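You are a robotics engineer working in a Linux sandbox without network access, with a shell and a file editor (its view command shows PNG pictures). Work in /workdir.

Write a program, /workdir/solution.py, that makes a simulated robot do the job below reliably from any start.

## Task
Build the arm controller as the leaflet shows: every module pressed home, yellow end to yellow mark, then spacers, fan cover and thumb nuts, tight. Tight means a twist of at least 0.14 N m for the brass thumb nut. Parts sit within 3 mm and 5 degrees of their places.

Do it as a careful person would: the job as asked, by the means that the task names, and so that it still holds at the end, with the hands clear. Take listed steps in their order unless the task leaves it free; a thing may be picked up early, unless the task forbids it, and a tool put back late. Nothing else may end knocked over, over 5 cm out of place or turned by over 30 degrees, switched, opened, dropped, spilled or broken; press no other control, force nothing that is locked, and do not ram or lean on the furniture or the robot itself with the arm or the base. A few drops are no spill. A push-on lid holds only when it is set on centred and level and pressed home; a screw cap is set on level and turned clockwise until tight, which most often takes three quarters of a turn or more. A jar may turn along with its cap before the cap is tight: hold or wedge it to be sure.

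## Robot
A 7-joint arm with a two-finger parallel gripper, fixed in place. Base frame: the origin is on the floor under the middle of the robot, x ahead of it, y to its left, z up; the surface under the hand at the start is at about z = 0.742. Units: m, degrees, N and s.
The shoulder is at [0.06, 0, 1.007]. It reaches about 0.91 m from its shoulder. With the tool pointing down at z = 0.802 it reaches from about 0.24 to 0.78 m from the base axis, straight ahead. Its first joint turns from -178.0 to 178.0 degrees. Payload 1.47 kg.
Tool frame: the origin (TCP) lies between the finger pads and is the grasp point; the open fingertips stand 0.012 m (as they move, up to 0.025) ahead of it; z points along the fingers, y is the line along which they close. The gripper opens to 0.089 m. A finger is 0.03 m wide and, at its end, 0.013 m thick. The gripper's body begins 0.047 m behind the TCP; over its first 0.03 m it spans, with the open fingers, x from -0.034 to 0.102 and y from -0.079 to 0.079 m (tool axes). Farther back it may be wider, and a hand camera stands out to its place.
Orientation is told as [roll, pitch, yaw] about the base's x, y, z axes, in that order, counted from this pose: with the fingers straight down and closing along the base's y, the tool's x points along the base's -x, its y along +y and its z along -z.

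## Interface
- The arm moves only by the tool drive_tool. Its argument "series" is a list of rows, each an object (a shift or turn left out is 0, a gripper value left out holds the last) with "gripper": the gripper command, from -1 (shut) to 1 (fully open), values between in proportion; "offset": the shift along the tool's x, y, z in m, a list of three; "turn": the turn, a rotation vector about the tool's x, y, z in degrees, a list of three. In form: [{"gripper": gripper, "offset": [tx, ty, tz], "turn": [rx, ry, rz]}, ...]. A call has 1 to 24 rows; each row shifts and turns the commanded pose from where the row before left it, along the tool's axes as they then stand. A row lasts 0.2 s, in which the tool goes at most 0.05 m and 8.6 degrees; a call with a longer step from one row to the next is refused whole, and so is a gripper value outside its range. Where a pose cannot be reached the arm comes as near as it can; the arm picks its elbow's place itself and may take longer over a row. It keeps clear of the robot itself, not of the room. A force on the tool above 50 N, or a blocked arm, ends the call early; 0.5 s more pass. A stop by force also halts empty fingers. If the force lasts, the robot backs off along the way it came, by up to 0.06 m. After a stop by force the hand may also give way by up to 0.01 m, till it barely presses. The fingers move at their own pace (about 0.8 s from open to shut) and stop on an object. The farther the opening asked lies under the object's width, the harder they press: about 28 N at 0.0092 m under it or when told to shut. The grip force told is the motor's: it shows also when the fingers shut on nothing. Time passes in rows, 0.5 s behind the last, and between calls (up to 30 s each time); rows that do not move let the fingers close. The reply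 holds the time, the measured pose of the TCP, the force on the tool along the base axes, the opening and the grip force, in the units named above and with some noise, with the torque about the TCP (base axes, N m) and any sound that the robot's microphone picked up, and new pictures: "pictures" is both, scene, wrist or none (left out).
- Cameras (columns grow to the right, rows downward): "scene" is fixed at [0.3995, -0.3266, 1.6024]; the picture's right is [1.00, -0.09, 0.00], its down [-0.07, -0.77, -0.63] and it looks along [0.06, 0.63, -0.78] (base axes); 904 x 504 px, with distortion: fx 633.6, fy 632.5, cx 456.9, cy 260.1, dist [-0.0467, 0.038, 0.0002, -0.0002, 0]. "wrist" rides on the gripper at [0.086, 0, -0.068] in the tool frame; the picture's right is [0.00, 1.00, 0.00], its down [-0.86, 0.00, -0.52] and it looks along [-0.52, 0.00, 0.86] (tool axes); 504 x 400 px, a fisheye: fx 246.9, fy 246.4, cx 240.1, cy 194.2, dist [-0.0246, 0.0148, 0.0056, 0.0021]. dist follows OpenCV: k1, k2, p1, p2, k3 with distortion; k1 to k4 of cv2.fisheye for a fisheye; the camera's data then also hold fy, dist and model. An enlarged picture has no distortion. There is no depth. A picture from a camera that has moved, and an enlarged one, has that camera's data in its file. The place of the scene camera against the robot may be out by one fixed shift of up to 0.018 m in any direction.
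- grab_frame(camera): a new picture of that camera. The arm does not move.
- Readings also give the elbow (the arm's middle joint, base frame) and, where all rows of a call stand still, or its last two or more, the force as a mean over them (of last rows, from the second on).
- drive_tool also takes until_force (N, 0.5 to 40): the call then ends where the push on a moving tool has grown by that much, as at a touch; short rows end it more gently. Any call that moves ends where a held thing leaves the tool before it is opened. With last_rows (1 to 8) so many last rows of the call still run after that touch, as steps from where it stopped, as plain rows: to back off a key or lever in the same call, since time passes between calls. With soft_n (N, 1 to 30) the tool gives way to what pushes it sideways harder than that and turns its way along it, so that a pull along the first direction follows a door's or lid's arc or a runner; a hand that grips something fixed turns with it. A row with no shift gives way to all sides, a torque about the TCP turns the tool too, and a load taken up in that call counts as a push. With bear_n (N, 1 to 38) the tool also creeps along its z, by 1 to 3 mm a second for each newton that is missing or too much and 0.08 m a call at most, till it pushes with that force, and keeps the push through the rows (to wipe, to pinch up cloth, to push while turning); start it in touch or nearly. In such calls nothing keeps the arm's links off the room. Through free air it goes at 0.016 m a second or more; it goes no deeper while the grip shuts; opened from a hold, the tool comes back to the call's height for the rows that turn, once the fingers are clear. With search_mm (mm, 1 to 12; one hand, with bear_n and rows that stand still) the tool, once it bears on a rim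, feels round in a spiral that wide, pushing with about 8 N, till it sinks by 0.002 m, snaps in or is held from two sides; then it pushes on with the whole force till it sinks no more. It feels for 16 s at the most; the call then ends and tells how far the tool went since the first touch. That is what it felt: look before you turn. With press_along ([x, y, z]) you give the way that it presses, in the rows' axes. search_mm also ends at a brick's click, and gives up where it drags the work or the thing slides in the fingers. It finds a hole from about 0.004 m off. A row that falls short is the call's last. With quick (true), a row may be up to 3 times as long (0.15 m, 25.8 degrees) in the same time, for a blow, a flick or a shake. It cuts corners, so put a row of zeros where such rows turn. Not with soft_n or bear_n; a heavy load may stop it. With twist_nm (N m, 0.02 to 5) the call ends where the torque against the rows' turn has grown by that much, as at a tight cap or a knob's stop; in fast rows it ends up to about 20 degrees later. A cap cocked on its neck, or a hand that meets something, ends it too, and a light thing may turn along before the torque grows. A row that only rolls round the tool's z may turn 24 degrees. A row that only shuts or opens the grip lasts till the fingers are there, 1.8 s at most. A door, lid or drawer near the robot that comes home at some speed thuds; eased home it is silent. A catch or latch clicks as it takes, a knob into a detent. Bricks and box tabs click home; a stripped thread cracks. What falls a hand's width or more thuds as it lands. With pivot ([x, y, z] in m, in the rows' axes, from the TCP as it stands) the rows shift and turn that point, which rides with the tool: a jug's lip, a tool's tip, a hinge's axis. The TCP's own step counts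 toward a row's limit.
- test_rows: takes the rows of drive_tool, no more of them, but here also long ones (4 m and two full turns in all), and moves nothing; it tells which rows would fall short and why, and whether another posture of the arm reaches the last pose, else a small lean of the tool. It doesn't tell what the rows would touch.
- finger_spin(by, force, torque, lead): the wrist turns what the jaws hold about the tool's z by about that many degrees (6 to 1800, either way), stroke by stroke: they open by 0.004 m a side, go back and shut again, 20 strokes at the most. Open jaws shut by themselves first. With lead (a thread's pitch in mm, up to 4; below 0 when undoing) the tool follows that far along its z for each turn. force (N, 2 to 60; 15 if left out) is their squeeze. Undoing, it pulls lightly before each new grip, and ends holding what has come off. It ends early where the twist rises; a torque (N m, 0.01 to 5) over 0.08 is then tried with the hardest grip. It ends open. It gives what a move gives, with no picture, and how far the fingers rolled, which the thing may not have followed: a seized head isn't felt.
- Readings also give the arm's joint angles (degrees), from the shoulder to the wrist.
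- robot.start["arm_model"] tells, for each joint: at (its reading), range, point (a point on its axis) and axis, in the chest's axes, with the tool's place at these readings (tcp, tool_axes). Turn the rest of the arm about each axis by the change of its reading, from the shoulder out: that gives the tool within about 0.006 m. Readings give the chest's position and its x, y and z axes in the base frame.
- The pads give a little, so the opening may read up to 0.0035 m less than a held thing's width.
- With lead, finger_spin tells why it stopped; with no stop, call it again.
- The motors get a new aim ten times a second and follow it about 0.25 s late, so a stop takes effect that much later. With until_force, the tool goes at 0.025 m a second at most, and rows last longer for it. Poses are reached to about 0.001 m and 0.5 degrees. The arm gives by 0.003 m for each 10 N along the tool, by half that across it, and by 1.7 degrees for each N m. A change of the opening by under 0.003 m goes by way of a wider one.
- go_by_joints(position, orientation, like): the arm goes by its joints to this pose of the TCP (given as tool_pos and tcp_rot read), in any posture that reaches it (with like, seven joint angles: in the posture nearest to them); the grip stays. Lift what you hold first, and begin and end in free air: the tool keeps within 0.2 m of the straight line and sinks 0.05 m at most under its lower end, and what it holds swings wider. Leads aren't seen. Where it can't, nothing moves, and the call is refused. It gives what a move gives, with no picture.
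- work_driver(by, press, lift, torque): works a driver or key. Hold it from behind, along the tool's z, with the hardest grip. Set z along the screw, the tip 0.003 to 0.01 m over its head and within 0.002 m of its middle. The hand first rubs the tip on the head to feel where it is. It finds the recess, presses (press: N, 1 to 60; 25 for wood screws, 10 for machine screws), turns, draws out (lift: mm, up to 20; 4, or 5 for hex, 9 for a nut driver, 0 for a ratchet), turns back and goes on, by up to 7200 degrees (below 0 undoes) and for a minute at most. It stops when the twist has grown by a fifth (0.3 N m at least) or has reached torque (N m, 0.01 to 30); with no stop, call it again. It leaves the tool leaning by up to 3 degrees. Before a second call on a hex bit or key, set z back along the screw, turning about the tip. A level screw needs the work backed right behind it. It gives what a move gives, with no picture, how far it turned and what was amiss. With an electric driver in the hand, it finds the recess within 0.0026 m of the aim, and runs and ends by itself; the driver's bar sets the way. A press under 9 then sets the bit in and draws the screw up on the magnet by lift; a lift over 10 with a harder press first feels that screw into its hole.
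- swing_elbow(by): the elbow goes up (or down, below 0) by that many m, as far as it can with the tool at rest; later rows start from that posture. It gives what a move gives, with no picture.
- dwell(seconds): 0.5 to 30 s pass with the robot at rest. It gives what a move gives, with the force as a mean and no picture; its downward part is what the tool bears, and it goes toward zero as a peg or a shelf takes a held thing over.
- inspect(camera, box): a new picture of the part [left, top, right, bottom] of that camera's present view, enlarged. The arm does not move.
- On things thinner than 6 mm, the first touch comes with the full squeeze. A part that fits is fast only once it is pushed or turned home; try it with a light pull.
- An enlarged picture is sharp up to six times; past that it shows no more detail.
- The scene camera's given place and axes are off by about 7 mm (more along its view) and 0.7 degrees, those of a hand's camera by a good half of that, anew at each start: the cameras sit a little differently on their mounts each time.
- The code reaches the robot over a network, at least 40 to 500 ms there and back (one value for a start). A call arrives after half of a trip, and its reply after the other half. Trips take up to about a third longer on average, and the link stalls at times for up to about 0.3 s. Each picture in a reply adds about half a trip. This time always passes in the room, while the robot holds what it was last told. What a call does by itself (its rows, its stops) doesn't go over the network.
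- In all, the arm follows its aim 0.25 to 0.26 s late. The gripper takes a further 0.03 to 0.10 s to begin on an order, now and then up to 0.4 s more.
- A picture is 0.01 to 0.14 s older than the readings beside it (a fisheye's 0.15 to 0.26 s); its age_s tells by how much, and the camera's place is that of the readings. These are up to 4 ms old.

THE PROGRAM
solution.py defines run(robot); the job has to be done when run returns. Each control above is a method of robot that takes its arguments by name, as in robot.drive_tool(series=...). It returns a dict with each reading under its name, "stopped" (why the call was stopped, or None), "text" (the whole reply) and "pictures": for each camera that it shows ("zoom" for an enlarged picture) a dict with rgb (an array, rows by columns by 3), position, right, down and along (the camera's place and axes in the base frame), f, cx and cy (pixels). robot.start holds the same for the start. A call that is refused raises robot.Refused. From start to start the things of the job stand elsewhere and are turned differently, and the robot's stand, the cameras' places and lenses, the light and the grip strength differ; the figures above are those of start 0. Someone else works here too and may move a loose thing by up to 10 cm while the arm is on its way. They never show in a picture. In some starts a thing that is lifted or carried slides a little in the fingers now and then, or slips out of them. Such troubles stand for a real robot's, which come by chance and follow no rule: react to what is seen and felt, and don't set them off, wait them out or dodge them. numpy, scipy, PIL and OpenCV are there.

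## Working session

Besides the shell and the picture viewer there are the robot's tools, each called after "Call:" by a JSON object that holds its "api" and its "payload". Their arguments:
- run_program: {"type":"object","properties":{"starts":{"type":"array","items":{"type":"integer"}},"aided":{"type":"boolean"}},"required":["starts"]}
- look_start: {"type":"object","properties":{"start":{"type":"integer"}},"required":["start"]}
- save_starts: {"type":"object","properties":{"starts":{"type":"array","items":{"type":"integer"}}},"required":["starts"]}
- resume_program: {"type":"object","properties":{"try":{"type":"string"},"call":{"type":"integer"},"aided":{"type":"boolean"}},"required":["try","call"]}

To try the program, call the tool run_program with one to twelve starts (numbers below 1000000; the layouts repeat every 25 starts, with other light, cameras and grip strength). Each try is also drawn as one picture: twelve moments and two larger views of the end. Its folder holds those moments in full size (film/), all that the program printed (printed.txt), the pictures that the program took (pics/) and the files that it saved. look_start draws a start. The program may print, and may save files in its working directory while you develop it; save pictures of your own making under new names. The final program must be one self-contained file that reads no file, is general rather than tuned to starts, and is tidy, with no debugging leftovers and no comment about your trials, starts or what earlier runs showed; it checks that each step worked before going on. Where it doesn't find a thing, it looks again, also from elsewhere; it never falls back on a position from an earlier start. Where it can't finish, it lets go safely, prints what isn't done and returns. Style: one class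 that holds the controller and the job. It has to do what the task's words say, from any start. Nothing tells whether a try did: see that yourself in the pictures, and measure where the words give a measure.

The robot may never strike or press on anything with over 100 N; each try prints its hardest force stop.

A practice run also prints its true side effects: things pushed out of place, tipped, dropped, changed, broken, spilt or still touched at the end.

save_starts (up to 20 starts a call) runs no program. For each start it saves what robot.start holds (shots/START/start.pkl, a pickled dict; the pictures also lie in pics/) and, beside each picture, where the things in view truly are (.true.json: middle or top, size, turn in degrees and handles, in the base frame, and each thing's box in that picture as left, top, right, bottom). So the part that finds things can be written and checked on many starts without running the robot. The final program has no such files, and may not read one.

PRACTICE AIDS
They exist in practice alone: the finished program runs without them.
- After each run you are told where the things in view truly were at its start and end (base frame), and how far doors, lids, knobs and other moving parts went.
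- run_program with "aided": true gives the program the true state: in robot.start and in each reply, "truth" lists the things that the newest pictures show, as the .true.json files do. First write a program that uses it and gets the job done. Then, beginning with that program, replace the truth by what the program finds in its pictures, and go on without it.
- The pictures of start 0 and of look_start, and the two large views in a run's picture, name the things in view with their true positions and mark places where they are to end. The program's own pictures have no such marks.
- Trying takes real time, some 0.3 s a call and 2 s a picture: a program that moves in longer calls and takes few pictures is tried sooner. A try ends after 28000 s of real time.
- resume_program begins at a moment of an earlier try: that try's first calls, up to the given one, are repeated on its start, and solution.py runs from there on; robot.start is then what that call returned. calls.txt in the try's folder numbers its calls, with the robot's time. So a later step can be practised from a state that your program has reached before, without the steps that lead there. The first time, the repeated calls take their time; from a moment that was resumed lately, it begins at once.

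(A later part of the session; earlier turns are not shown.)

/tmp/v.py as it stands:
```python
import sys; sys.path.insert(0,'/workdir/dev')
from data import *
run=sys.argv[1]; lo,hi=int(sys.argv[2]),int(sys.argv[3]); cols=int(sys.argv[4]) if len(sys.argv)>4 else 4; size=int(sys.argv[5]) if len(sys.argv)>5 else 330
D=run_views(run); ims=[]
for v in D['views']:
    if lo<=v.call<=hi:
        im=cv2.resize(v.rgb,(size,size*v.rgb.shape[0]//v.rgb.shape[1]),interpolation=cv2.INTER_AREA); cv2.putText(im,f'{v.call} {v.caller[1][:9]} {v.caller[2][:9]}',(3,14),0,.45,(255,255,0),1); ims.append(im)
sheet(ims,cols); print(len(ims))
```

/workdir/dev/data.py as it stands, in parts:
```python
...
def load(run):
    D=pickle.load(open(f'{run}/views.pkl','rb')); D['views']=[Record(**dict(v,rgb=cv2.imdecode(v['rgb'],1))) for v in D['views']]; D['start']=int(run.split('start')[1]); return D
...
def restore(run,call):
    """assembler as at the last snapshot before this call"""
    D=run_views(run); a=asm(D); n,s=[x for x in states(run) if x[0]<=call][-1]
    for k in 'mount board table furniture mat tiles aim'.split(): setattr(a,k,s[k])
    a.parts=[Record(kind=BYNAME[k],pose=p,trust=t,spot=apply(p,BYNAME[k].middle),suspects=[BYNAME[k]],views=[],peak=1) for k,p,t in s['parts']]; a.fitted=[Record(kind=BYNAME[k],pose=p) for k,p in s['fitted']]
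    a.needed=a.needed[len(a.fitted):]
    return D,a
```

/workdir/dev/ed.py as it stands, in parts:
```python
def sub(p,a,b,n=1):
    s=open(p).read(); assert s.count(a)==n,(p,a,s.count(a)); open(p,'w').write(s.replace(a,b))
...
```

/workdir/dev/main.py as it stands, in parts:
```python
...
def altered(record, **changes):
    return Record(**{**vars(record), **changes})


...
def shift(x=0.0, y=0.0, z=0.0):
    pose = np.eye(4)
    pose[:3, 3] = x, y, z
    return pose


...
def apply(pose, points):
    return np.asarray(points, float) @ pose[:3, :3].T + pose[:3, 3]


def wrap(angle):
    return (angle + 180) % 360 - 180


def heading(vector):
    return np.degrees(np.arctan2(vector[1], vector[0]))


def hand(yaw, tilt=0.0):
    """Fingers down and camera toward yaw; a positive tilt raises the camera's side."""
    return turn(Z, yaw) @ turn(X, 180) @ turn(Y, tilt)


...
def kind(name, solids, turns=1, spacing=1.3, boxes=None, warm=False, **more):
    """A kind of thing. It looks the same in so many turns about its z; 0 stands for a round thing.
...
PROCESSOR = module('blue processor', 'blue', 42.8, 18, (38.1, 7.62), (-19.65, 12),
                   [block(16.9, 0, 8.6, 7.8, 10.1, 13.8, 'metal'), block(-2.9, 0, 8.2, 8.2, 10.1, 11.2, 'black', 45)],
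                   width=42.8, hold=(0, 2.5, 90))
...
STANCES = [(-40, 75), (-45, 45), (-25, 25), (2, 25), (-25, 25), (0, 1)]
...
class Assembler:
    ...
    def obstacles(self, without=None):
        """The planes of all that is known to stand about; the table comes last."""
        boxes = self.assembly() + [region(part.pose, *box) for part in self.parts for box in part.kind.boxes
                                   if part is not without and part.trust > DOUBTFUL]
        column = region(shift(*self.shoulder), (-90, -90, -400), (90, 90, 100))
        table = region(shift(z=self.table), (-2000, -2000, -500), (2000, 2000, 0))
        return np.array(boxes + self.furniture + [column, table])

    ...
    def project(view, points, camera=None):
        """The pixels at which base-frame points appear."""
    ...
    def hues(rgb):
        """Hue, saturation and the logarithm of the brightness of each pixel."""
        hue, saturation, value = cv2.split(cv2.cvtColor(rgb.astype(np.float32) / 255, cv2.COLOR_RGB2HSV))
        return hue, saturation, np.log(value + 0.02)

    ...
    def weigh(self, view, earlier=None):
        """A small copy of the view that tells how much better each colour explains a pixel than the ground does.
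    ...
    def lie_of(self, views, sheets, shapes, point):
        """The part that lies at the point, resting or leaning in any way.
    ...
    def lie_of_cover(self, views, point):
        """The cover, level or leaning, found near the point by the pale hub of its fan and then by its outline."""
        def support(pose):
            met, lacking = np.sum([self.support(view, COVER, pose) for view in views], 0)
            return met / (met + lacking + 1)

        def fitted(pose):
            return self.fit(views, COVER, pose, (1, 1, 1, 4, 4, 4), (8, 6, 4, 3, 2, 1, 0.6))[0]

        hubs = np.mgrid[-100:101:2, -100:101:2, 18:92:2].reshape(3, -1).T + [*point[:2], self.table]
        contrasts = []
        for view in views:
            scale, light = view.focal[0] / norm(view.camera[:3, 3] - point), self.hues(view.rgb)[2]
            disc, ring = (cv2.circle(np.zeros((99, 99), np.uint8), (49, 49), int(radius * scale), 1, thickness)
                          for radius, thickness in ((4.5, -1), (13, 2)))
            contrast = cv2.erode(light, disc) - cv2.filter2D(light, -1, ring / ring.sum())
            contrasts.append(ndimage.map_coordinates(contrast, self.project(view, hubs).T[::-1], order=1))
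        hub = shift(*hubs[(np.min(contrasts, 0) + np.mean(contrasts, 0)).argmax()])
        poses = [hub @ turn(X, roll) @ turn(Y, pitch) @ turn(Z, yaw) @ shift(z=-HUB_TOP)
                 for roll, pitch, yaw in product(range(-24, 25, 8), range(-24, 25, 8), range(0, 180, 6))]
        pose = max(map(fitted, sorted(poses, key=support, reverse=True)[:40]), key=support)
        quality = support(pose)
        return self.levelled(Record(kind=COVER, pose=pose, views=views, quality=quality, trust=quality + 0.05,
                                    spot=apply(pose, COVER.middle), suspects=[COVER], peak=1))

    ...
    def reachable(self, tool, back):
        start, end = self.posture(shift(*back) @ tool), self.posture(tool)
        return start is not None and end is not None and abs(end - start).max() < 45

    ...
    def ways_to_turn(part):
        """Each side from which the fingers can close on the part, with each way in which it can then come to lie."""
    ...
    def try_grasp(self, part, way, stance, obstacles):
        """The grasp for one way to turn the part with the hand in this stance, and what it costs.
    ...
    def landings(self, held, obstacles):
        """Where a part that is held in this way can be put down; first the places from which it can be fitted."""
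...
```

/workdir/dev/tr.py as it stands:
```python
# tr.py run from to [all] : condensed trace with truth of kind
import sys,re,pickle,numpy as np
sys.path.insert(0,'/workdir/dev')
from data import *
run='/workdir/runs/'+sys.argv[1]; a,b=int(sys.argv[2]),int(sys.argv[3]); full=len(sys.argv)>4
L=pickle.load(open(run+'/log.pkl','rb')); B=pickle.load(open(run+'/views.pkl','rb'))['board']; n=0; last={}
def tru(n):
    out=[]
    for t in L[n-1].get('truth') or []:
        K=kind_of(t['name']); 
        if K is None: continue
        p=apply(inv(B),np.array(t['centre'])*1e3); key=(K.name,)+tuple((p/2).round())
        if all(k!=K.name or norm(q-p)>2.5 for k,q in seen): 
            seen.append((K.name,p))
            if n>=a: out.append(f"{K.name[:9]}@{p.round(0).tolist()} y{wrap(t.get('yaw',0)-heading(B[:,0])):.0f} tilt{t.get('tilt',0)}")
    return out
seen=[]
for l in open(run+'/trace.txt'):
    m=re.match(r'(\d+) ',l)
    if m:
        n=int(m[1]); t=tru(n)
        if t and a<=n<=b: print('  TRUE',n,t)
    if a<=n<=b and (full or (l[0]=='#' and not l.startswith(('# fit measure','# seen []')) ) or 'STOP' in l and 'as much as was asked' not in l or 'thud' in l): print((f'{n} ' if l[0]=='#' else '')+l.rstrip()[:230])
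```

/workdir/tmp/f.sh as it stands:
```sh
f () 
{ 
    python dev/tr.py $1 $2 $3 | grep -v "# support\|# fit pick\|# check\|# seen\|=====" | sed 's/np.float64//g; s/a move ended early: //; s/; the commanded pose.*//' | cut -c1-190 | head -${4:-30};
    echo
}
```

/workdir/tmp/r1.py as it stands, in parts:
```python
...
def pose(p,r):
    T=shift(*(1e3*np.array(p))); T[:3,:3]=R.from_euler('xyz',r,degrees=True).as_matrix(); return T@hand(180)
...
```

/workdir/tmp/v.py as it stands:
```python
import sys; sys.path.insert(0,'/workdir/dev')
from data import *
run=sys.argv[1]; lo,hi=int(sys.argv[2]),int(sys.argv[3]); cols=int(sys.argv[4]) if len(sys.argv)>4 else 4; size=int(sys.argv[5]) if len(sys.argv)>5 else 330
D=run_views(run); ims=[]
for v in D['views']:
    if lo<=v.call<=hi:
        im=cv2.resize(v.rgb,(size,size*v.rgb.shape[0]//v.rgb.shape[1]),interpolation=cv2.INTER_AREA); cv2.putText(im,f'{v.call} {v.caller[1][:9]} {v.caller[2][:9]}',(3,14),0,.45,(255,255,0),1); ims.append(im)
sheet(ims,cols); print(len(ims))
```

View /workdir/tmp/m.png

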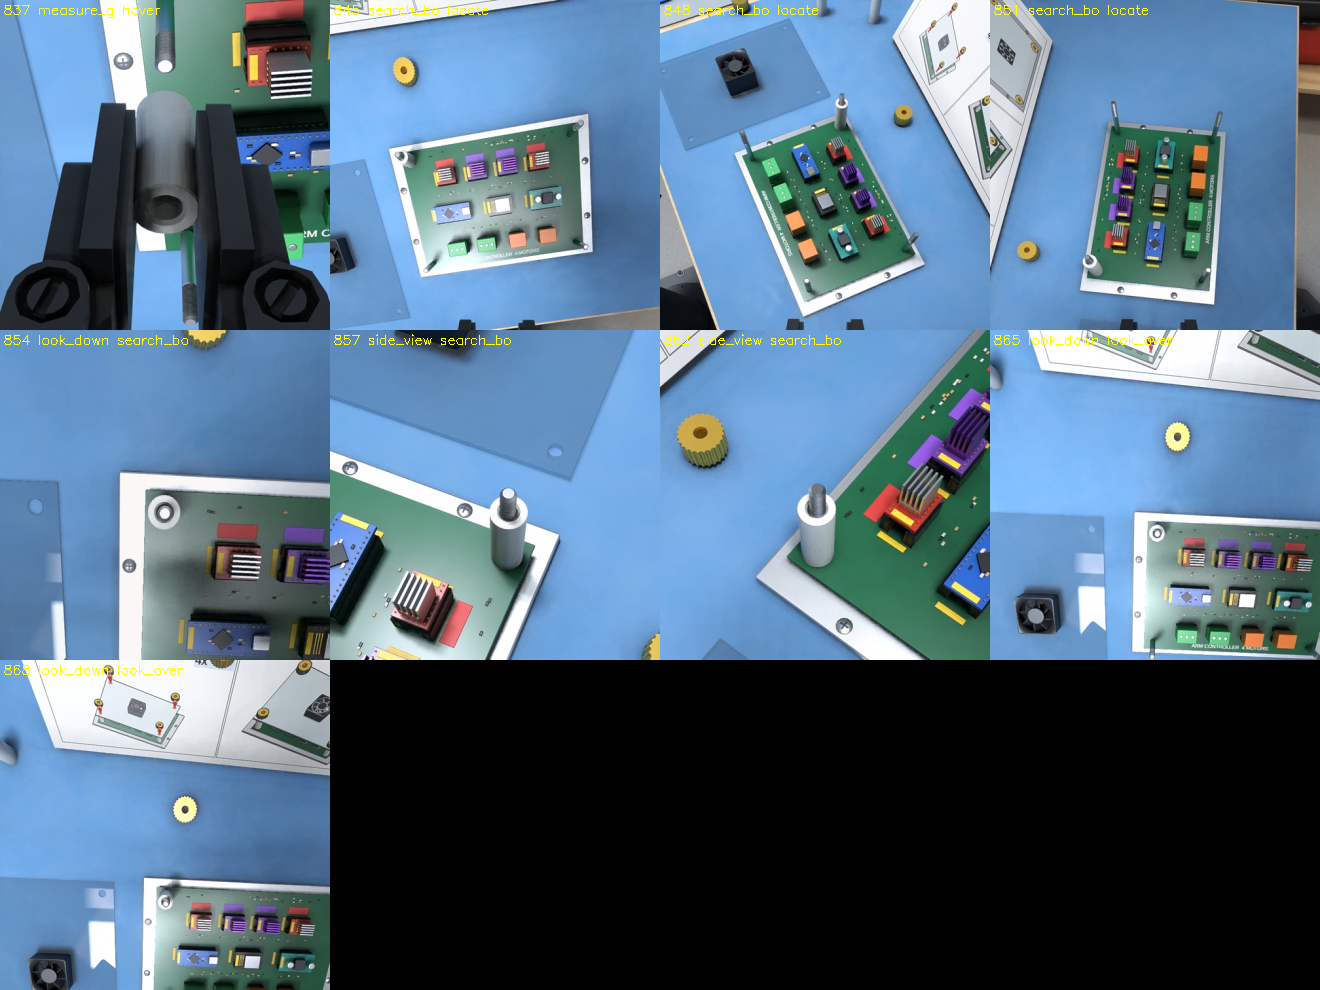

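```bash
cd /workdir; . tmp/f.sh; f 025_start247 550 640 40; python tmp/v.py 025_start247 560 600 4 330; cp tmp/m.png tmp/m1.png; f 025_start248 1125 1175 40; python tmp/v.py 025_start248 1130 1165 4 330
```

```text
  TRUE 551 ['blue proc@[259.0, 78.0, 6.0] y-174 tilt0']
  TRUE 552 ['blue proc@[260.0, 77.0, 61.0] y-174 tilt0']
552 # INJECT board [34.0, 51.0, 87.0]
  TRUE 553 ['blue proc@[53.0, 111.0, -5.0] y92 tilt173']
554 # !!!!! injected: the held thing left the tool
565 # board search None
586 # refused go_by_joints it found no way there; nothing moved
611 # studied blue proc@[-209.0, -8.0] y91 up0.27 m0.06 t-0.00 q0.06 z-0.0 ['blue']
629 # studied blue proc@[53.0, 111.0] y92 up-0.99 m0.95 t1.05 q0.95 z-1.6 ['blue']
629 # moving blue proc@[53.0, 111.0] y92 up-0.99 m0.95 t1.05 None
629 # !!!!! there is no way to grasp the blue processor
639 # board search None

13
  TRUE 1134 ['fan cover@[-250.0, -32.0, 11.0] y122 tilt0']
  TRUE 1135 ['fan cover@[-249.0, -31.0, 66.0] y122 tilt0']
1135 # INJECT board [-72.0, 9.0, 93.0]
  TRUE 1136 ['fan cover@[-81.0, 9.0, 53.0] y40 tilt9']
1137 # !!!!! injected: the held thing left the tool
1147 # cover fan cover@[17.0, -43.0] y99 up0.90 m0.39 t0.44 z12.0
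1156 # cover fan cover@[22.0, -45.0] y89 up0.90 m0.37 t0.42 z11.0

10
```

View /workdir/tmp/m1.png

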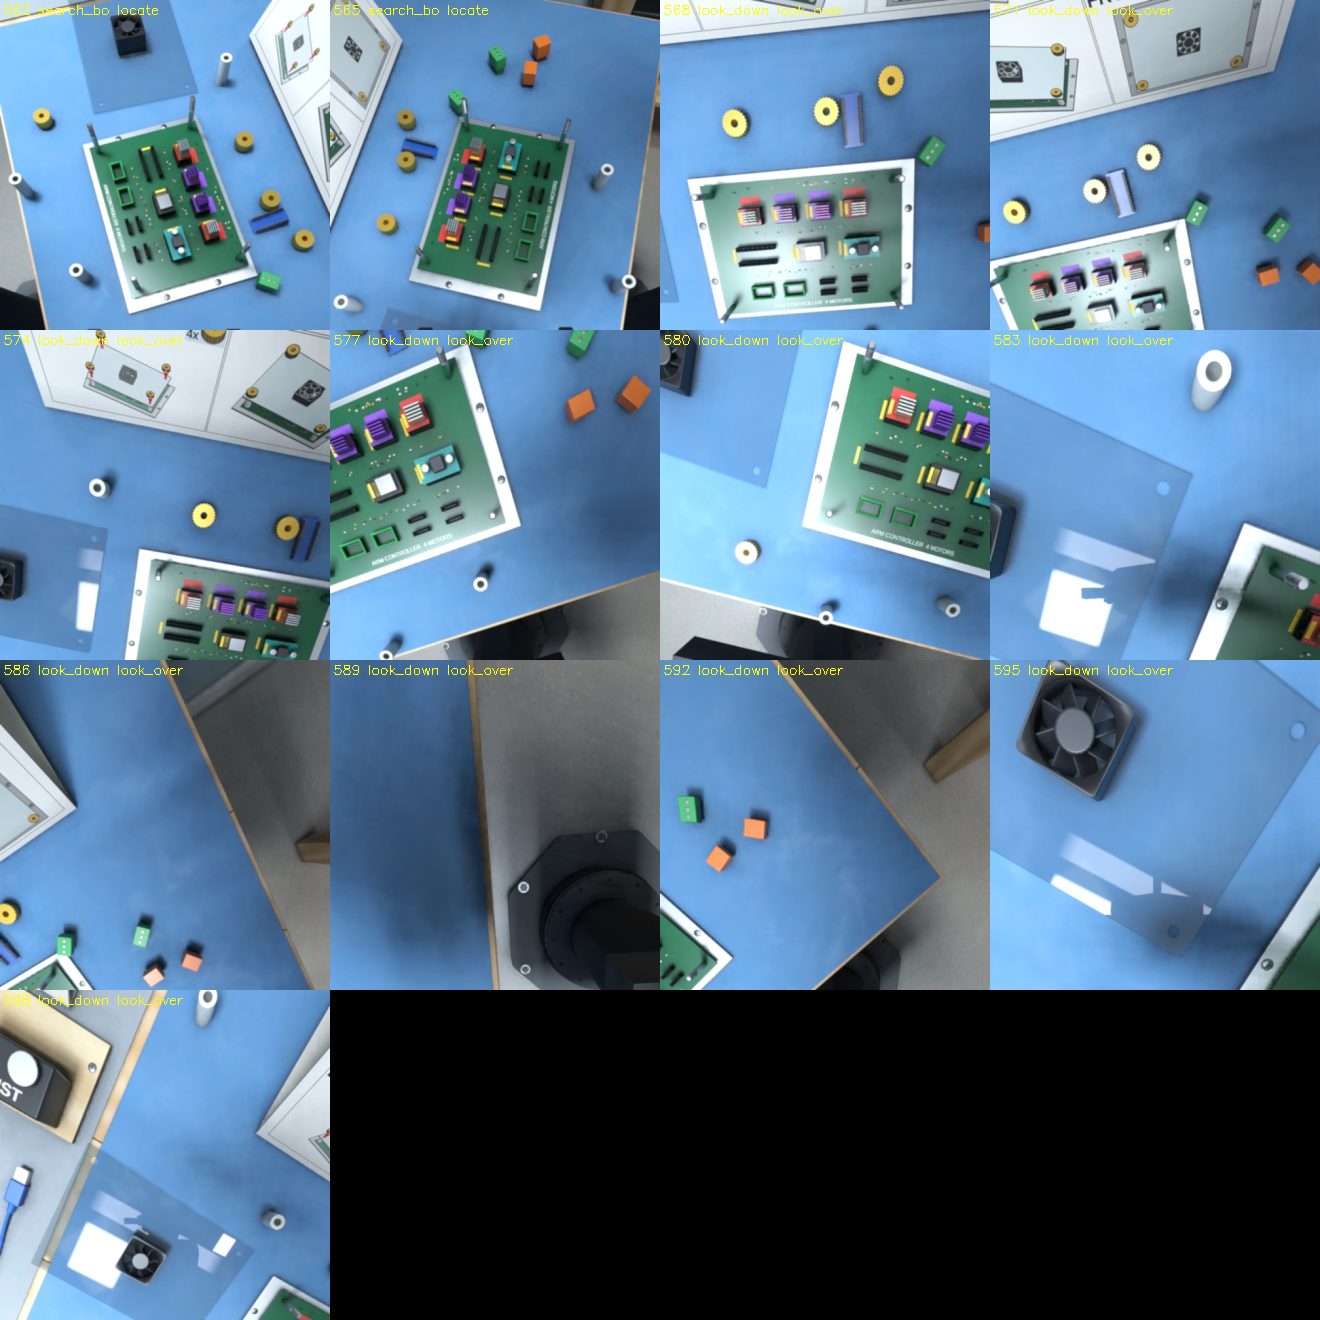

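View /workdir/tmp/m.png

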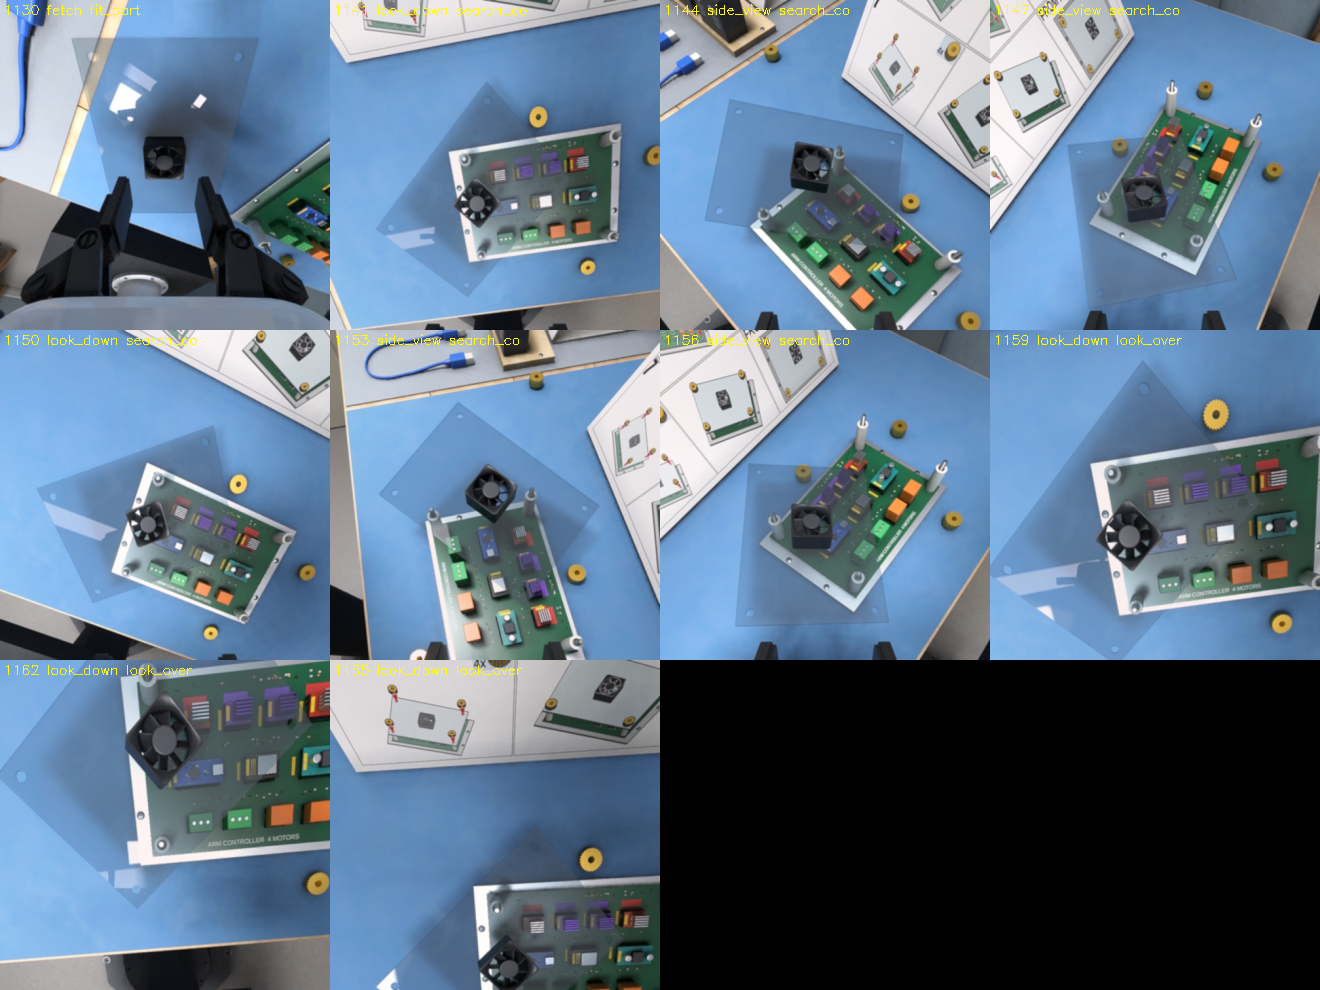

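```bash
cd /workdir; cat tmp/c2.py; cat dev/ed.py; cat dev/build.sh; nproc; grep -l "" runs/*/trace.txt 2>/dev/null | head -3; ls runs/025_start248; cat dev/tr.py
```

```text
import sys,time; sys.path.insert(0,'/workdir/dev')
from data import *
HUB=kind('hub',[rod(0,0,17,21.9,22,'metal')],turns=0)
for run,sets,true in (('021_start176',((946,949,952),(955,958,961),(964,967,970)),(3,0,41.5,0)),('021_start178',((1223,1226,1229),(1232,1235,1238),(1241,1244,1247)),(0,0,32,0))):
  for calls in sets[:2]:
    D,a=restore(run,calls[0]); V=[D['by'][c] for c in calls]
    P=a.board@shift(*true[:3])@turn(Z,true[3])
    P2,_,q=a.fit(V,COVER,P,(2,2,2,2,2,2),(3,2,1.5,1,.6,.5))
    H,_,q=a.fit(V,HUB,P2,(2,2,3,.01,.01,.01),(3,2,1.5,1,.6,.5))
    t=time.time(); r=a.lie_of_cover(V,P[:3,3]+(30,-20,0))
    print(run,'hub',difference(P2,H)[:3],round(q,2),'found',difference(P2,r.pose),round(r.quality,2),round(time.time()-t))
def sub(p,a,b,n=1):
    s=open(p).read(); assert s.count(a)==n,(p,a,s.count(a)); open(p,'w').write(s.replace(a,b))
def between(p,a,b,new):
    s=open(p).read(); i=s.index(a); j=s.index(b,i) if b else len(s); open(p,'w').write(s[:i]+new+s[j:])
A,B,C,D,E,F,G,H=[f'/workdir/dev/src/{n}.py' for n in 'a_head b_things c_robot d_fit e_find f_bench g_grasp h_job'.split()]
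#!/bin/bash
cd /workdir/dev; cat src/*.py > main.py; wc -l main.py
2
runs/011_start0/trace.txt
runs/011_start2/trace.txt
runs/011_start3/trace.txt
calls.txt
film
film.png
log.pkl
pics
printed.txt
solution.py
states.pkl
trace.txt
views.pkl
# tr.py run from to [all] : condensed trace with truth of kind
import sys,re,pickle,numpy as np
sys.path.insert(0,'/workdir/dev')
from data import *
run='/workdir/runs/'+sys.argv[1]; a,b=int(sys.argv[2]),int(sys.argv[3]); full=len(sys.argv)>4
L=pickle.load(open(run+'/log.pkl','rb')); B=pickle.load(open(run+'/views.pkl','rb'))['board']; n=0; last={}
def tru(n):
    out=[]
    for t in L[n-1].get('truth') or []:
        K=kind_of(t['name']); 
        if K is None: continue
        p=apply(inv(B),np.array(t['centre'])*1e3); key=(K.name,)+tuple((p/2).round())
        if all(k!=K.name or norm(q-p)>2.5 for k,q in seen): 
            seen.append((K.name,p))
            if n>=a: out.append(f"{K.name[:9]}@{p.round(0).tolist()} y{wrap(t.get('yaw',0)-heading(B[:,0])):.0f} tilt{t.get('tilt',0)}")
    return out
seen=[]
for l in open(run+'/trace.txt'):
    m=re.match(r'(\d+) ',l)
    if m:
        n=int(m[1]); t=tru(n)
        if t and a<=n<=b: print('  TRUE',n,t)
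    if a<=n<=b and (full or (l[0]=='#' and not l.startswith(('# fit measure','# seen []')) ) or 'STOP' in l and 'as much as was asked' not in l or 'thud' in l): print((f'{n} ' if l[0]=='#' else '')+l.rstrip()[:230])
```

```bash
cd /workdir; cat > tmp/c3.py <<'EOF'
import sys,time; sys.path.insert(0,'/workdir/dev')
from data import *
CASES=[]
for run in sorted(glob.glob('/workdir/runs/02[0-5]_*')):
    try: D=pickle.load(open(run+'/views.pkl','rb'))
    except Exception: continue
    calls=[v['call'] for v in D['views'] if 'search_cover' in v['caller']]
    if calls: print(run,calls)
EOF
python tmp/c3.py; . tmp/f.sh; grep -h "# cover" runs/02*/trace.txt
```

```text
/workdir/runs/025_start240 [886, 889, 892]
/workdir/runs/025_start245 [945, 948, 951, 954, 957, 960]
/workdir/runs/025_start248 [1141, 1144, 1147, 1150, 1153, 1156]
# cover fan cover@[-253.0, -71.0] y-175 m0.93 t0.98 z2.0
# cover fan cover@[-254.0, -28.0] y152 m0.90 t0.95 z2.0
# cover fan cover@[-253.0, -28.0] y153 m0.87 t0.92 z3.0
# cover fan cover@[-254.0, -71.0] y-175 m0.88 t0.93 z2.0
# cover fan cover@[50.0, -43.0] y123 up0.98 m0.37 t0.42 z11.0
# cover fan cover@[-89.0, -5.0] y-178 m0.90 t0.95 z55.0
# cover fan cover@[17.0, -43.0] y99 up0.90 m0.39 t0.44 z12.0
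# cover fan cover@[22.0, -45.0] y89 up0.90 m0.37 t0.42 z11.0
# cover fan cover@[57.0, -117.0] y93 up0.88 m0.32 t0.37 z68.0
# cover fan cover@[267.0, 274.0] y92 up0.95 m0.22 t0.27 z65.0
# cover fan cover@[439.0, -75.0] y-180 up0.99 m0.28 t0.33 z43.0
# cover fan cover@[161.0, -80.0] y-177 up0.96 m0.18 t0.23 z59.0
# cover fan cover@[421.0, -53.0] y-169 up0.83 m0.27 t0.32 z60.0
# cover fan cover@[249.0, 239.0] y180 up0.91 m0.27 t0.32 z41.0
# cover fan cover@[245.0, 214.0] y179 up0.94 m0.21 t0.26 z36.0
# cover fan cover@[333.0, 161.0] y145 up0.96 m0.13 t0.18 z9.0
```

```bash
cd /workdir; cat > tmp/c3.py <<'EOF'
import sys,time; sys.path.insert(0,'/workdir/dev')
from data import *
CASES=[('021_start176',(946,949,952),(3,0,41.5)),('021_start176',(955,958,961),(3,0,41.5)),('021_start178',(1223,1226,1229),(0,0,32)),('021_start178',(1232,1235,1238),(0,0,32)),
('025_start240',(886,889,892),(-254,-71,-11)),('025_start245',(945,948,951),(-89,-5,43)),('025_start245',(954,957,960),(-89,-5,43)),('025_start248',(1141,1144,1147),(-81,9,42)),('025_start248',(1150,1153,1156),(-81,9,42))]
if __name__=='__main__':
  for run,calls,true in CASES:
    D,a=restore(run,calls[0]); views=[D['by'][c] for c in calls]
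    T=apply(a.board,np.array(true)+(0,0,22)); point=np.r_[T[:2]+(50,-30),a.table+40]
    hubs = np.mgrid[-100:101:2, -100:101:2, 18:92:2].reshape(3, -1).T + [*point[:2], a.table]
    near=norm(hubs-T,axis=1)<16
    out=[]
    for mode in range(4):
        contrasts=[]
        for view in views:
            scale=view.focal[0]/norm(view.camera[:3,3]-point)
            rgb=view.rgb.astype(np.float32)/255+.02
            hi,lo=np.log(rgb.max(2)),np.log(rgb.min(2))
            disc, ring = (cv2.circle(np.zeros((99, 99), np.uint8), (49, 49), int(radius * scale), 1, thickness) for radius, thickness in ((4.5, -1), (13, 2)))
            mean=lambda x:cv2.filter2D(x,-1,ring/ring.sum())
            c=[cv2.erode(hi,disc)-mean(hi),cv2.erode(lo,disc)-mean(hi),cv2.erode(lo,disc)-mean(lo),cv2.erode(lo,disc)-1.5*mean(hi)][mode]
            contrasts.append(ndimage.map_coordinates(c, a.project(view, hubs).T[::-1], order=1,cval=-9))
        s=np.min(contrasts,0)+np.mean(contrasts,0)
        out.append((round(float(s[near].max()),2),round(float(s[~near].max()),2)))
    print(run,calls[0],out)
EOF
python tmp/c3.py
```

```text
021_start176 946 [(1.95, 0.78), (1.73, 0.15), (2.12, 0.55), (3.65, 1.56)]
021_start176 955 [(1.98, 0.95), (1.77, 0.33), (2.17, 0.78), (3.7, 1.73)]
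021_start178 1223 [(2.03, 0.92), (1.89, 0.18), (2.22, 0.54), (3.9, 1.46)]
021_start178 1232 [(2.11, 0.95), (1.98, 0.25), (2.33, 0.64), (3.99, 1.66)]Traceback (most recent call last):
  File "/workdir/tmp/c3.py", line 7, in <module>
    D,a=restore(run,calls[0]); views=[D['by'][c] for c in calls]
        ~~~~~~~^^^^^^^^^^^^^^
  File "/workdir/dev/data.py", line 53, in restore
    D=run_views(run); a=asm(D); n,s=[x for x in states(run) if x[0]<=call][-1]
                        ~~~^^^
  File "/workdir/dev/data.py", line 14, in asm
    st=pickle.load(open(f'/workdir/shots/{D["start"]%25}/start.pkl','rb')); a=Assembler(Record(start=st,Refused=KeyError)); a.mount=D['mount']; return a
                   ~~~~^^^^^^^^^^^^^^^^^^^^^^^^^^^^^^^^^^^^^^^^^^^^^^^^^^
FileNotFoundError: [Errno 2] No such file or directory: '/workdir/shots/15/start.pkl'
```

Call:
{"api": "save_starts", "payload": {"starts": [13,14,15,16,17,18,19,20,21,22,23,24]}}

```text
shots/13: start.pkl, pics/000_scene.true.json, pics/000_wrist.true.json
shots/14: start.pkl, pics/000_scene.true.json, pics/000_wrist.true.json
shots/15: start.pkl, pics/000_scene.true.json, pics/000_wrist.true.json
shots/16: start.pkl, pics/000_scene.true.json, pics/000_wrist.true.json
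shots/17: start.pkl, pics/000_scene.true.json, pics/000_wrist.true.json
shots/18: start.pkl, pics/000_scene.true.json, pics/000_wrist.true.json
shots/19: start.pkl, pics/000_scene.true.json, pics/000_wrist.true.json
shots/20: start.pkl, pics/000_scene.true.json, pics/000_wrist.true.json
shots/21: start.pkl, pics/000_scene.true.json, pics/000_wrist.true.json
shots/22: start.pkl, pics/000_scene.true.json, pics/000_wrist.true.json
shots/23: start.pkl, pics/000_scene.true.json, pics/000_wrist.true.json
shots/24: start.pkl, pics/000_scene.true.json, pics/000_wrist.true.json
```

```bash
cd /workdir; python tmp/c3.py
```

```text
021_start176 946 [(1.95, 0.78), (1.73, 0.15), (2.12, 0.55), (3.65, 1.56)]
021_start176 955 [(1.98, 0.95), (1.77, 0.33), (2.17, 0.78), (3.7, 1.73)]
021_start178 1223 [(2.03, 0.92), (1.89, 0.18), (2.22, 0.54), (3.9, 1.46)]
021_start178 1232 [(2.11, 0.95), (1.98, 0.25), (2.33, 0.64), (3.99, 1.66)]
025_start240 886 [(0.16, 1.84), (-0.94, 1.69), (0.02, 1.99), (-0.54, 3.34)]
025_start245 945 [(1.67, 1.78), (1.5, 0.69), (1.79, 1.15), (3.23, 1.75)]
025_start245 954 [(1.69, 1.52), (1.54, 0.7), (1.81, 1.08), (3.23, 1.7)]
025_start248 1141 [(1.44, 1.45), (1.19, 0.54), (1.55, 1.11), (2.88, 1.55)]
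025_start248 1150 [(1.47, 1.51), (1.24, 0.55), (1.62, 1.11), (2.92, 1.58)]
```

```bash
cd /workdir; cat > /tmp/e.py <<'EOF'
from ed import *
sub(E,"""            scale, light = view.focal[0] / norm(view.camera[:3, 3] - point), self.hues(view.rgb)[2]
""","""            scale, light = view.focal[0] / norm(view.camera[:3, 3] - point), np.log(view.rgb + 5.0)
""")
sub(E,"cv2.erode(light, disc) - cv2.filter2D(light, -1, ring / ring.sum())","cv2.erode(light.min(2), disc) - cv2.filter2D(light.max(2), -1, ring / ring.sum())")
EOF
cd dev; PYTHONPATH=. python /tmp/e.py && ./build.sh; cd ..; cat > tmp/c4.py <<'EOF'
import sys,time; sys.path.insert(0,'/workdir/dev'); sys.path.insert(0,'/workdir/tmp')
from data import *
from c3 import CASES
for run,calls,true in CASES:
    D,a=restore(run,calls[0]); views=[D['by'][c] for c in calls]
    if '240' in run: true=(-254,-28,-10)
    T=apply(a.board,np.array(true)); t=time.time(); r=a.lie_of_cover(views,np.r_[T[:2]+(50,-30),a.table+40])
    print(run,calls[0],apply(inv(a.board),r.pose[:3,3]),'q%.2f'%r.quality,'up%.3f'%r.pose[2,2],round(time.time()-t))
EOF
python tmp/c4.py > tmp/c4.out &
cat > tmp/g1.py <<'EOF'
import sys,time; sys.path.insert(0,'/workdir/dev')
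from data import *
D,a=restore('025_start247',629); V=[v for v in D['views'] if 612<=v.call<=629]; print([(v.call,v.caller[1:3]) for v in V])
V=V[-3:]
point=apply(a.board,(53,111,-11))
a.parts=[p for p in a.parts if p.kind is not PROCESSOR]
part=a.lie_of(V,[a.weigh(v) for v in V],[PROCESSOR],point); print(inv(a.board)@part.pose,part.quality, apply(part.pose,PROCESSOR.corners)[:,2].min()-a.table)
pickle.dump(part.pose,open('/workdir/tmp/g1.pkl','wb'))
print([(p.kind.name,apply(inv(a.board),p.spot).round(0)) for p in a.parts if norm(p.spot-point)<120])
a.tool=shift(*point)@shift(z=200)@hand(0); a.seat=a.board@shift(-52,-3,2)
for rise in (0,1.6):
  P=altered(part,pose=shift(z=rise)@part.pose); obstacles=a.obstacles(P)
  for way in a.ways_to_turn(P):
    best=differential_evolution(lambda stance: a.try_grasp(P, way, stance, obstacles).cost,[way.basin] + STANCES, popsize=7, maxiter=40, tol=0, polish=False)
    r=a.try_grasp(P,way,best.x,obstacles)
    print(rise,'yaw',round(wrap(way.yaw-heading(a.board[:,0]))),'lean',round(way.lean),way.basin,best.x.round(0),'room %.1f fall %.1f'%(r.room,r.fall),a.reachable(P.pose@r.tool,r.back),any(a.landings(r,obstacles)))
EOF
python tmp/g1.py; wait; cat tmp/c4.out
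```

```text
1635 main.py
[(614, ['look_down', 'look_over']), (617, ['look_down', 'look_over']), (620, ['look_down', 'look_over']), (624, ['side_views', 'study']), (629, ['side_views', 'study'])]
[[ -0.04   1.    -0.01  53.62]
 [  1.     0.05   0.08 110.56]
 [  0.09  -0.01  -1.     1.92]
 [  0.     0.     0.     1.  ]] 0.9523829578723072 0.21617154635623592
[('thumb nut', array([-54., 118.,  -5.])), ('thumb nut', array([ 88., 137.,  -5.])), ('thumb nut', array([ 30., 119.,  -5.])), ('green plug', array([123.,  79.,  -1.]))]
0 yaw -177 lean 175 (np.int64(-68), np.int64(67)) [-1. -0. -1. -2.  2.  4.  1.] room -3.8 fall 0.0 True True
0 yaw -177 lean 90 (np.int64(68), np.int64(141)) [69.  0.  1. -4.  2. 10.  1.] room -3.8 fall 0.7 True True
0 yaw -177 lean 90 (np.int64(-141), np.int64(-69)) [-86.  58.  -0.  -3.   2.   1.   0.] room -6.8 fall 0.2 True True
0 yaw 3 lean 175 (np.int64(-67), np.int64(68)) [ 0. -0.  0.  2.  2. -2.  0.] room -3.8 fall 0.0 True True
0 yaw 3 lean 90 (np.int64(69), np.int64(141)) [ 74. -40.   1.   3.   2.  -3.   1.] room -6.5 fall 2.3 True True
0 yaw 3 lean 90 (np.int64(-141), np.int64(-68)) [-82.  52.  -1.   1.   2.   1.   1.] room -6.5 fall 0.4 True True
0 yaw 93 lean 174 (np.int64(-79), np.int64(80)) [-0. 33.  0. -0.  2.  2.  1.] room -1.0 fall 0.2 False True
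0 yaw 93 lean 74 (np.int64(81), np.int64(107)) [81. -1. -0.  0.  4. 10.  0.] room -4.3 fall 10.7 True False
0 yaw 93 lean 75 (np.int64(-120), np.int64(-80)) [-94.  64.   0.   1.   2.   2.   1.] room -1.4 fall 0.7 False True
0 yaw -87 lean 75 (np.int64(80), np.int64(120)) [ 91. -34.   0.  -0.   2.  -2.   0.] room -0.9 fall 0.8 False True
0 yaw -87 lean 74 (np.int64(-107), np.int64(-81)) [-81.  29.   0.  -5.   4.  -7.   0.] room -2.7 fall 7.2 False True
0 yaw -87 lean 174 (np.int64(-80), np.int64(79)) [-4.  7. -0. -1.  2. 21.  0.] room 2.0 fall 1.1 False True
1.6 yaw -177 lean 175 (np.int64(-68), np.int64(67)) [ 0.  0. -1. -2.  2. 13.  0.] room -3.8 fall 0.0 True True
1.6 yaw -177 lean 90 (np.int64(68), np.int64(141)) [69. -0.  2. -3.  2. 11.  0.] room -3.8 fall 0.7 True True
1.6 yaw -177 lean 90 (np.int64(-141), np.int64(-69)) [-83.  54.   0.  -0.   2.   0.   0.] room -6.8 fall 0.4 True True
1.6 yaw 3 lean 175 (np.int64(-67), np.int64(68)) [  0.  -0.  -1.  -3.   2. -10.   0.] room -3.8 fall 0.0 True True
1.6 yaw 3 lean 90 (np.int64(69), np.int64(141)) [ 71. -40.   1.   2.   2.  -3.   0.] room -6.5 fall 1.1 True True
1.6 yaw 3 lean 90 (np.int64(-141), np.int64(-68)) [-90.  61.  -0.   4.   2.  -1.   0.] room -6.7 fall 0.0 True True
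1.6 yaw 93 lean 174 (np.int64(-79), np.int64(80)) [ -3.  -2.  -0.   0.   3. -23.   0.] room 1.7 fall 0.8 True True
1.6 yaw 93 lean 74 (np.int64(81), np.int64(107)) [81.  1.  0.  2.  7. 13.  0.] room -2.5 fall 10.6 True False
1.6 yaw 93 lean 75 (np.int64(-120), np.int64(-80)) [-92.  65.   0.   0.   2.   4.   0.] room -0.7 fall 0.7 False True
1.6 yaw -87 lean 75 (np.int64(80), np.int64(120)) [ 88. -34.  -0.  -1.   2.  -0.   1.] room -0.9 fall 1.0 False True
1.6 yaw -87 lean 74 (np.int64(-107), np.int64(-81)) [-81.  30.  -0.   1.   5.  -7.   0.] room -2.4 fall 4.0 False True
1.6 yaw -87 lean 174 (np.int64(-80), np.int64(79)) [-0.  7.  1. -9.  5. -7.  0.] room -1.6 fall 0.2 True True
021_start176 946 [ 2.42 -0.37 42.14] q0.91 up1.000 52
021_start176 955 [ 2.83 -0.43 41.96] q0.91 up1.000 57
021_start178 1223 [-0.13 -0.53 32.07] q0.96 up1.000 52
021_start178 1232 [ 0.1  -0.41 31.74] q0.97 up1.000 52
025_start240 886 [-252.84  -27.8   -10.54] q0.87 up1.000 27
025_start245 945 [-88.81  -5.06  42.05] q0.89 up1.000 35
025_start245 954 [-88.89  -5.27  41.98] q0.89 up1.000 34
025_start248 1141 [-83.25   8.67  41.25] q0.85 up0.988 40
025_start248 1150 [-83.18   8.5   41.19] q0.84 up0.988 54
```

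```bash
cd /workdir; . tmp/f.sh; f 025_start247 629 900 40; cat runs/025_start247/printed.txt; python dev/tr.py 025_start247 565 572 | cut -c1-400
```

```text
629 # studied blue proc@[53.0, 111.0] y92 up-0.99 m0.95 t1.05 q0.95 z-1.6 ['blue']
629 # moving blue proc@[53.0, 111.0] y92 up-0.99 m0.95 t1.05 None
629 # !!!!! there is no way to grasp the blue processor
639 # board search None
650 # studied thumb nut@[30.0, 120.0] y-39 m0.81 t1.01 q0.81 z-0.2 ['blue', 'gree', 'spac', 'thum']
709 # studied blue proc@[-339.0, -168.0] y-143 up0.24 m0.13 t0.00 q0.13 z-0.4 ['blue', 'gree', 'spac']
725 # studied blue proc@[-251.0, -43.0] y143 up0.28 m0.06 t-0.00 q0.06 z-0.2 ['blue']
746 # studied green plu@[-194.0, -196.0] y-0 up-0.00 m0.08 t-0.00 q0.08 z-0.0 ['blue', 'gree', 'spac']
757 # studied thumb nut@[-381.0, -172.0] y-91 up0.01 m0.08 t-0.00 q0.08 z-0.1 ['blue', 'thum']
757 # RESULT 6 blue processor board False ['injected: the held thing', 'there is no way to grasp the blue processor.']
760 # real 2101 cpu 816

6 blue processor board FAILED ['there is no way to grasp the blue processor.'] calls 540-757
Giving up: search cut short.
Not fitted: blue processor, orange relay, orange relay, green plug, green plug, spacer, spacer, spacer, spacer, fan cover, thumb nut, thumb nut, thumb nut, thumb nut
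drops 3 recovered 2
done 6 t 1504.8 cpu 816
565 # board search None
568 # seen ['thumb nut@[30.0, 119.0] y91 m0.86 t1.36', 'thumb nut@[-54.0, 117.0] y91 m0.89 t1.39', 'green plu@[123.0, 79.0] y-128 m0.78 t1.25', 'thumb nut@[87.0, 138.0] y89 m0.89 t1.39']
571 # seen ['orange re@[186.0, 0.0] y-174 m0.93 t1.33', 'thumb nut@[-53.0, 117.0] y90 m0.88 t1.38', 'thumb nut@[88.0, 138.0] y88 m1.00 t1.50', 'green plu@[123.0, 79.0] y-128 m0.82 t1.30', 'green plu@[199.0, 46.0] y-136 m0.91 t1.34', '
```

```bash
cd /workdir; ls runs | awk -F_ '{print $1}' | uniq -c | tr '\n' ' '; echo; cat dev/trace.py; grep -h -i "left the\|slipped" runs/02[234]*/printed.txt runs/02[234]*/calls.txt | sort | uniq -c | sort -rn | head; head -c 600 runs/022_start13/calls.txt; ls runs/022_start13
```

```text
      1 002       1 003       1 004       1 005       1 006       1 007       1 008       1 009       2 010       8 011       5 012       6 013       6 014       6 015       8 016       8 017       8 018      10 019       1 020       6 021       6 022       6 023       6 024       6 025 
"""Development wrapper: records each call of the program."""
import pickle, time, re, numpy as np
SKIP=('t','tool_pos','tcp_rot','wrist_force','moment','finger_gap','gripper_force','joint angles','elbow','chest position','chest axes',"joints allow a turn about the tool's z of",'stopped')
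class Trace:
    def __init__(s,robot):
        s.r=robot; s.start=robot.start; s.Refused=robot.Refused; s.log=[]; s.f=open('trace.txt','w',buffering=1); s.t0=time.time(); s.cpu=time.process_time(); s.tag=''
    def note(s,*a): print('#',*a,file=s.f)
    def __getattr__(s,name):
        def f(**kw):
            cpu=time.process_time()-s.cpu
            try: r=getattr(s.r,name)(**kw)
            except s.Refused as e: s.note('refused',name,e); raise
            e={k:v for k,v in r.items() if k!='pictures'}
            e['pictures']={c:{k:v for k,v in p.items() if k!='rgb'} for c,p in (r.get('pictures') or {}).items()}
            e.update(name=name,kw=kw,tag=s.tag); s.log.append(e)
            o=' '.join(f'{k}={v if k!="series" else len(v)}' for k,v in kw.items() if k not in('position','orientation','like','seconds','camera'))
            if 'series' in kw and 'gripper' in kw['series'][0]: o+=' g=%.1f'%((kw['series'][0]['gripper']+1)*44.5)
            line=f'{len(s.log)} {name.replace("drive_tool","drive")} {o}'
            if 'tool_pos' in r:
                ex=[l[:90] for l in r['text'].split('\n') if l.split(':')[0] not in SKIP and not l.startswith('stopped') and (not l.startswith('mean force') or max(map(abs,eval(l[11:])))>1.2)]
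                line+=f" t{r['t']} {[round(v*1e3,1) for v in r['tool_pos']]} {r['tcp_rot']} gap {r['finger_gap']*1e3:.1f}"
                if np.abs(r['wrist_force']).max()>2: line+=f" F{r['wrist_force']}"
                if abs(r['moment'][2])>.07: line+=f" Mz{r['moment'][2]}"
                if r['stopped']: line+=' STOP '+re.sub(r'; the commanded.*','',r['stopped'])[:100]
                if ex: line+=' '+str(ex)
            if cpu>1: line+=f' cpu{cpu:.1f}'
            print(line,file=s.f); s.cpu=time.process_time()
            return r
        return f
    def save(s,end=True): pickle.dump(s.log,open('log.pkl','wb')); end and s.note('real',round(time.time()-s.t0),'cpu',round(time.process_time()))
      2 Trying again: the thumb nut has slipped.
      2 Trying again: a move ended early: stopped in row 9: the held thing left the tool; the commanded pose is now the measured one.
      2 Trying again: a move ended early: stopped in row 8: the held thing left the tool; the commanded pose is now the measured one.
      2 Trying again: a move ended early: stopped in row 7: the held thing left the tool; the commanded pose is now the measured one.
      1 Trying again: the spacer has slipped.
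      1 Trying again: the purple driver has slipped.
      1 Trying again: the orange relay has slipped.
      1 Trying again: the green plug has slipped.
      1 Trying again: a move ended early: stopped in row 3: the held thing left the tool; the commanded pose is now the measured one.
      1 Trying again: a move ended early: stopped in row 2: the held thing left the tool; the commanded pose is now the measured one.
1 0.1 s grab_frame
2 3.0 s go_by_joints
3 4.1 s dwell
4 4.2 s grab_frame
5 4.4 s inspect
6 8.1 s go_by_joints
7 9.2 s dwell
8 9.3 s inspect
9 13.2 s go_by_joints
10 14.3 s dwell
11 14.5 s inspect
12 18.6 s go_by_joints
13 19.7 s dwell
14 19.8 s inspect
15 22.4 s go_by_joints
16 23.6 s dwell
17 23.7 s inspect
18 27.3 s go_by_joints
19 28.4 s dwell
20 28.6 s inspect
21 31.5 s go_by_joints
22 32.6 s dwell
23 32.7 s inspect
24 38.5 s go_by_joints
25 39.6 s dwell
26 39.8 s inspect
27 43.4 s go_by_joints
28 44.5 s dwell
29 44.6 s inspect
30 51.2 s go_by_joints
31 52.3 s dwell
32 52.4 s inspect
33 57calls.txt
film
film.png
pics
printed.txt
solution.py
```

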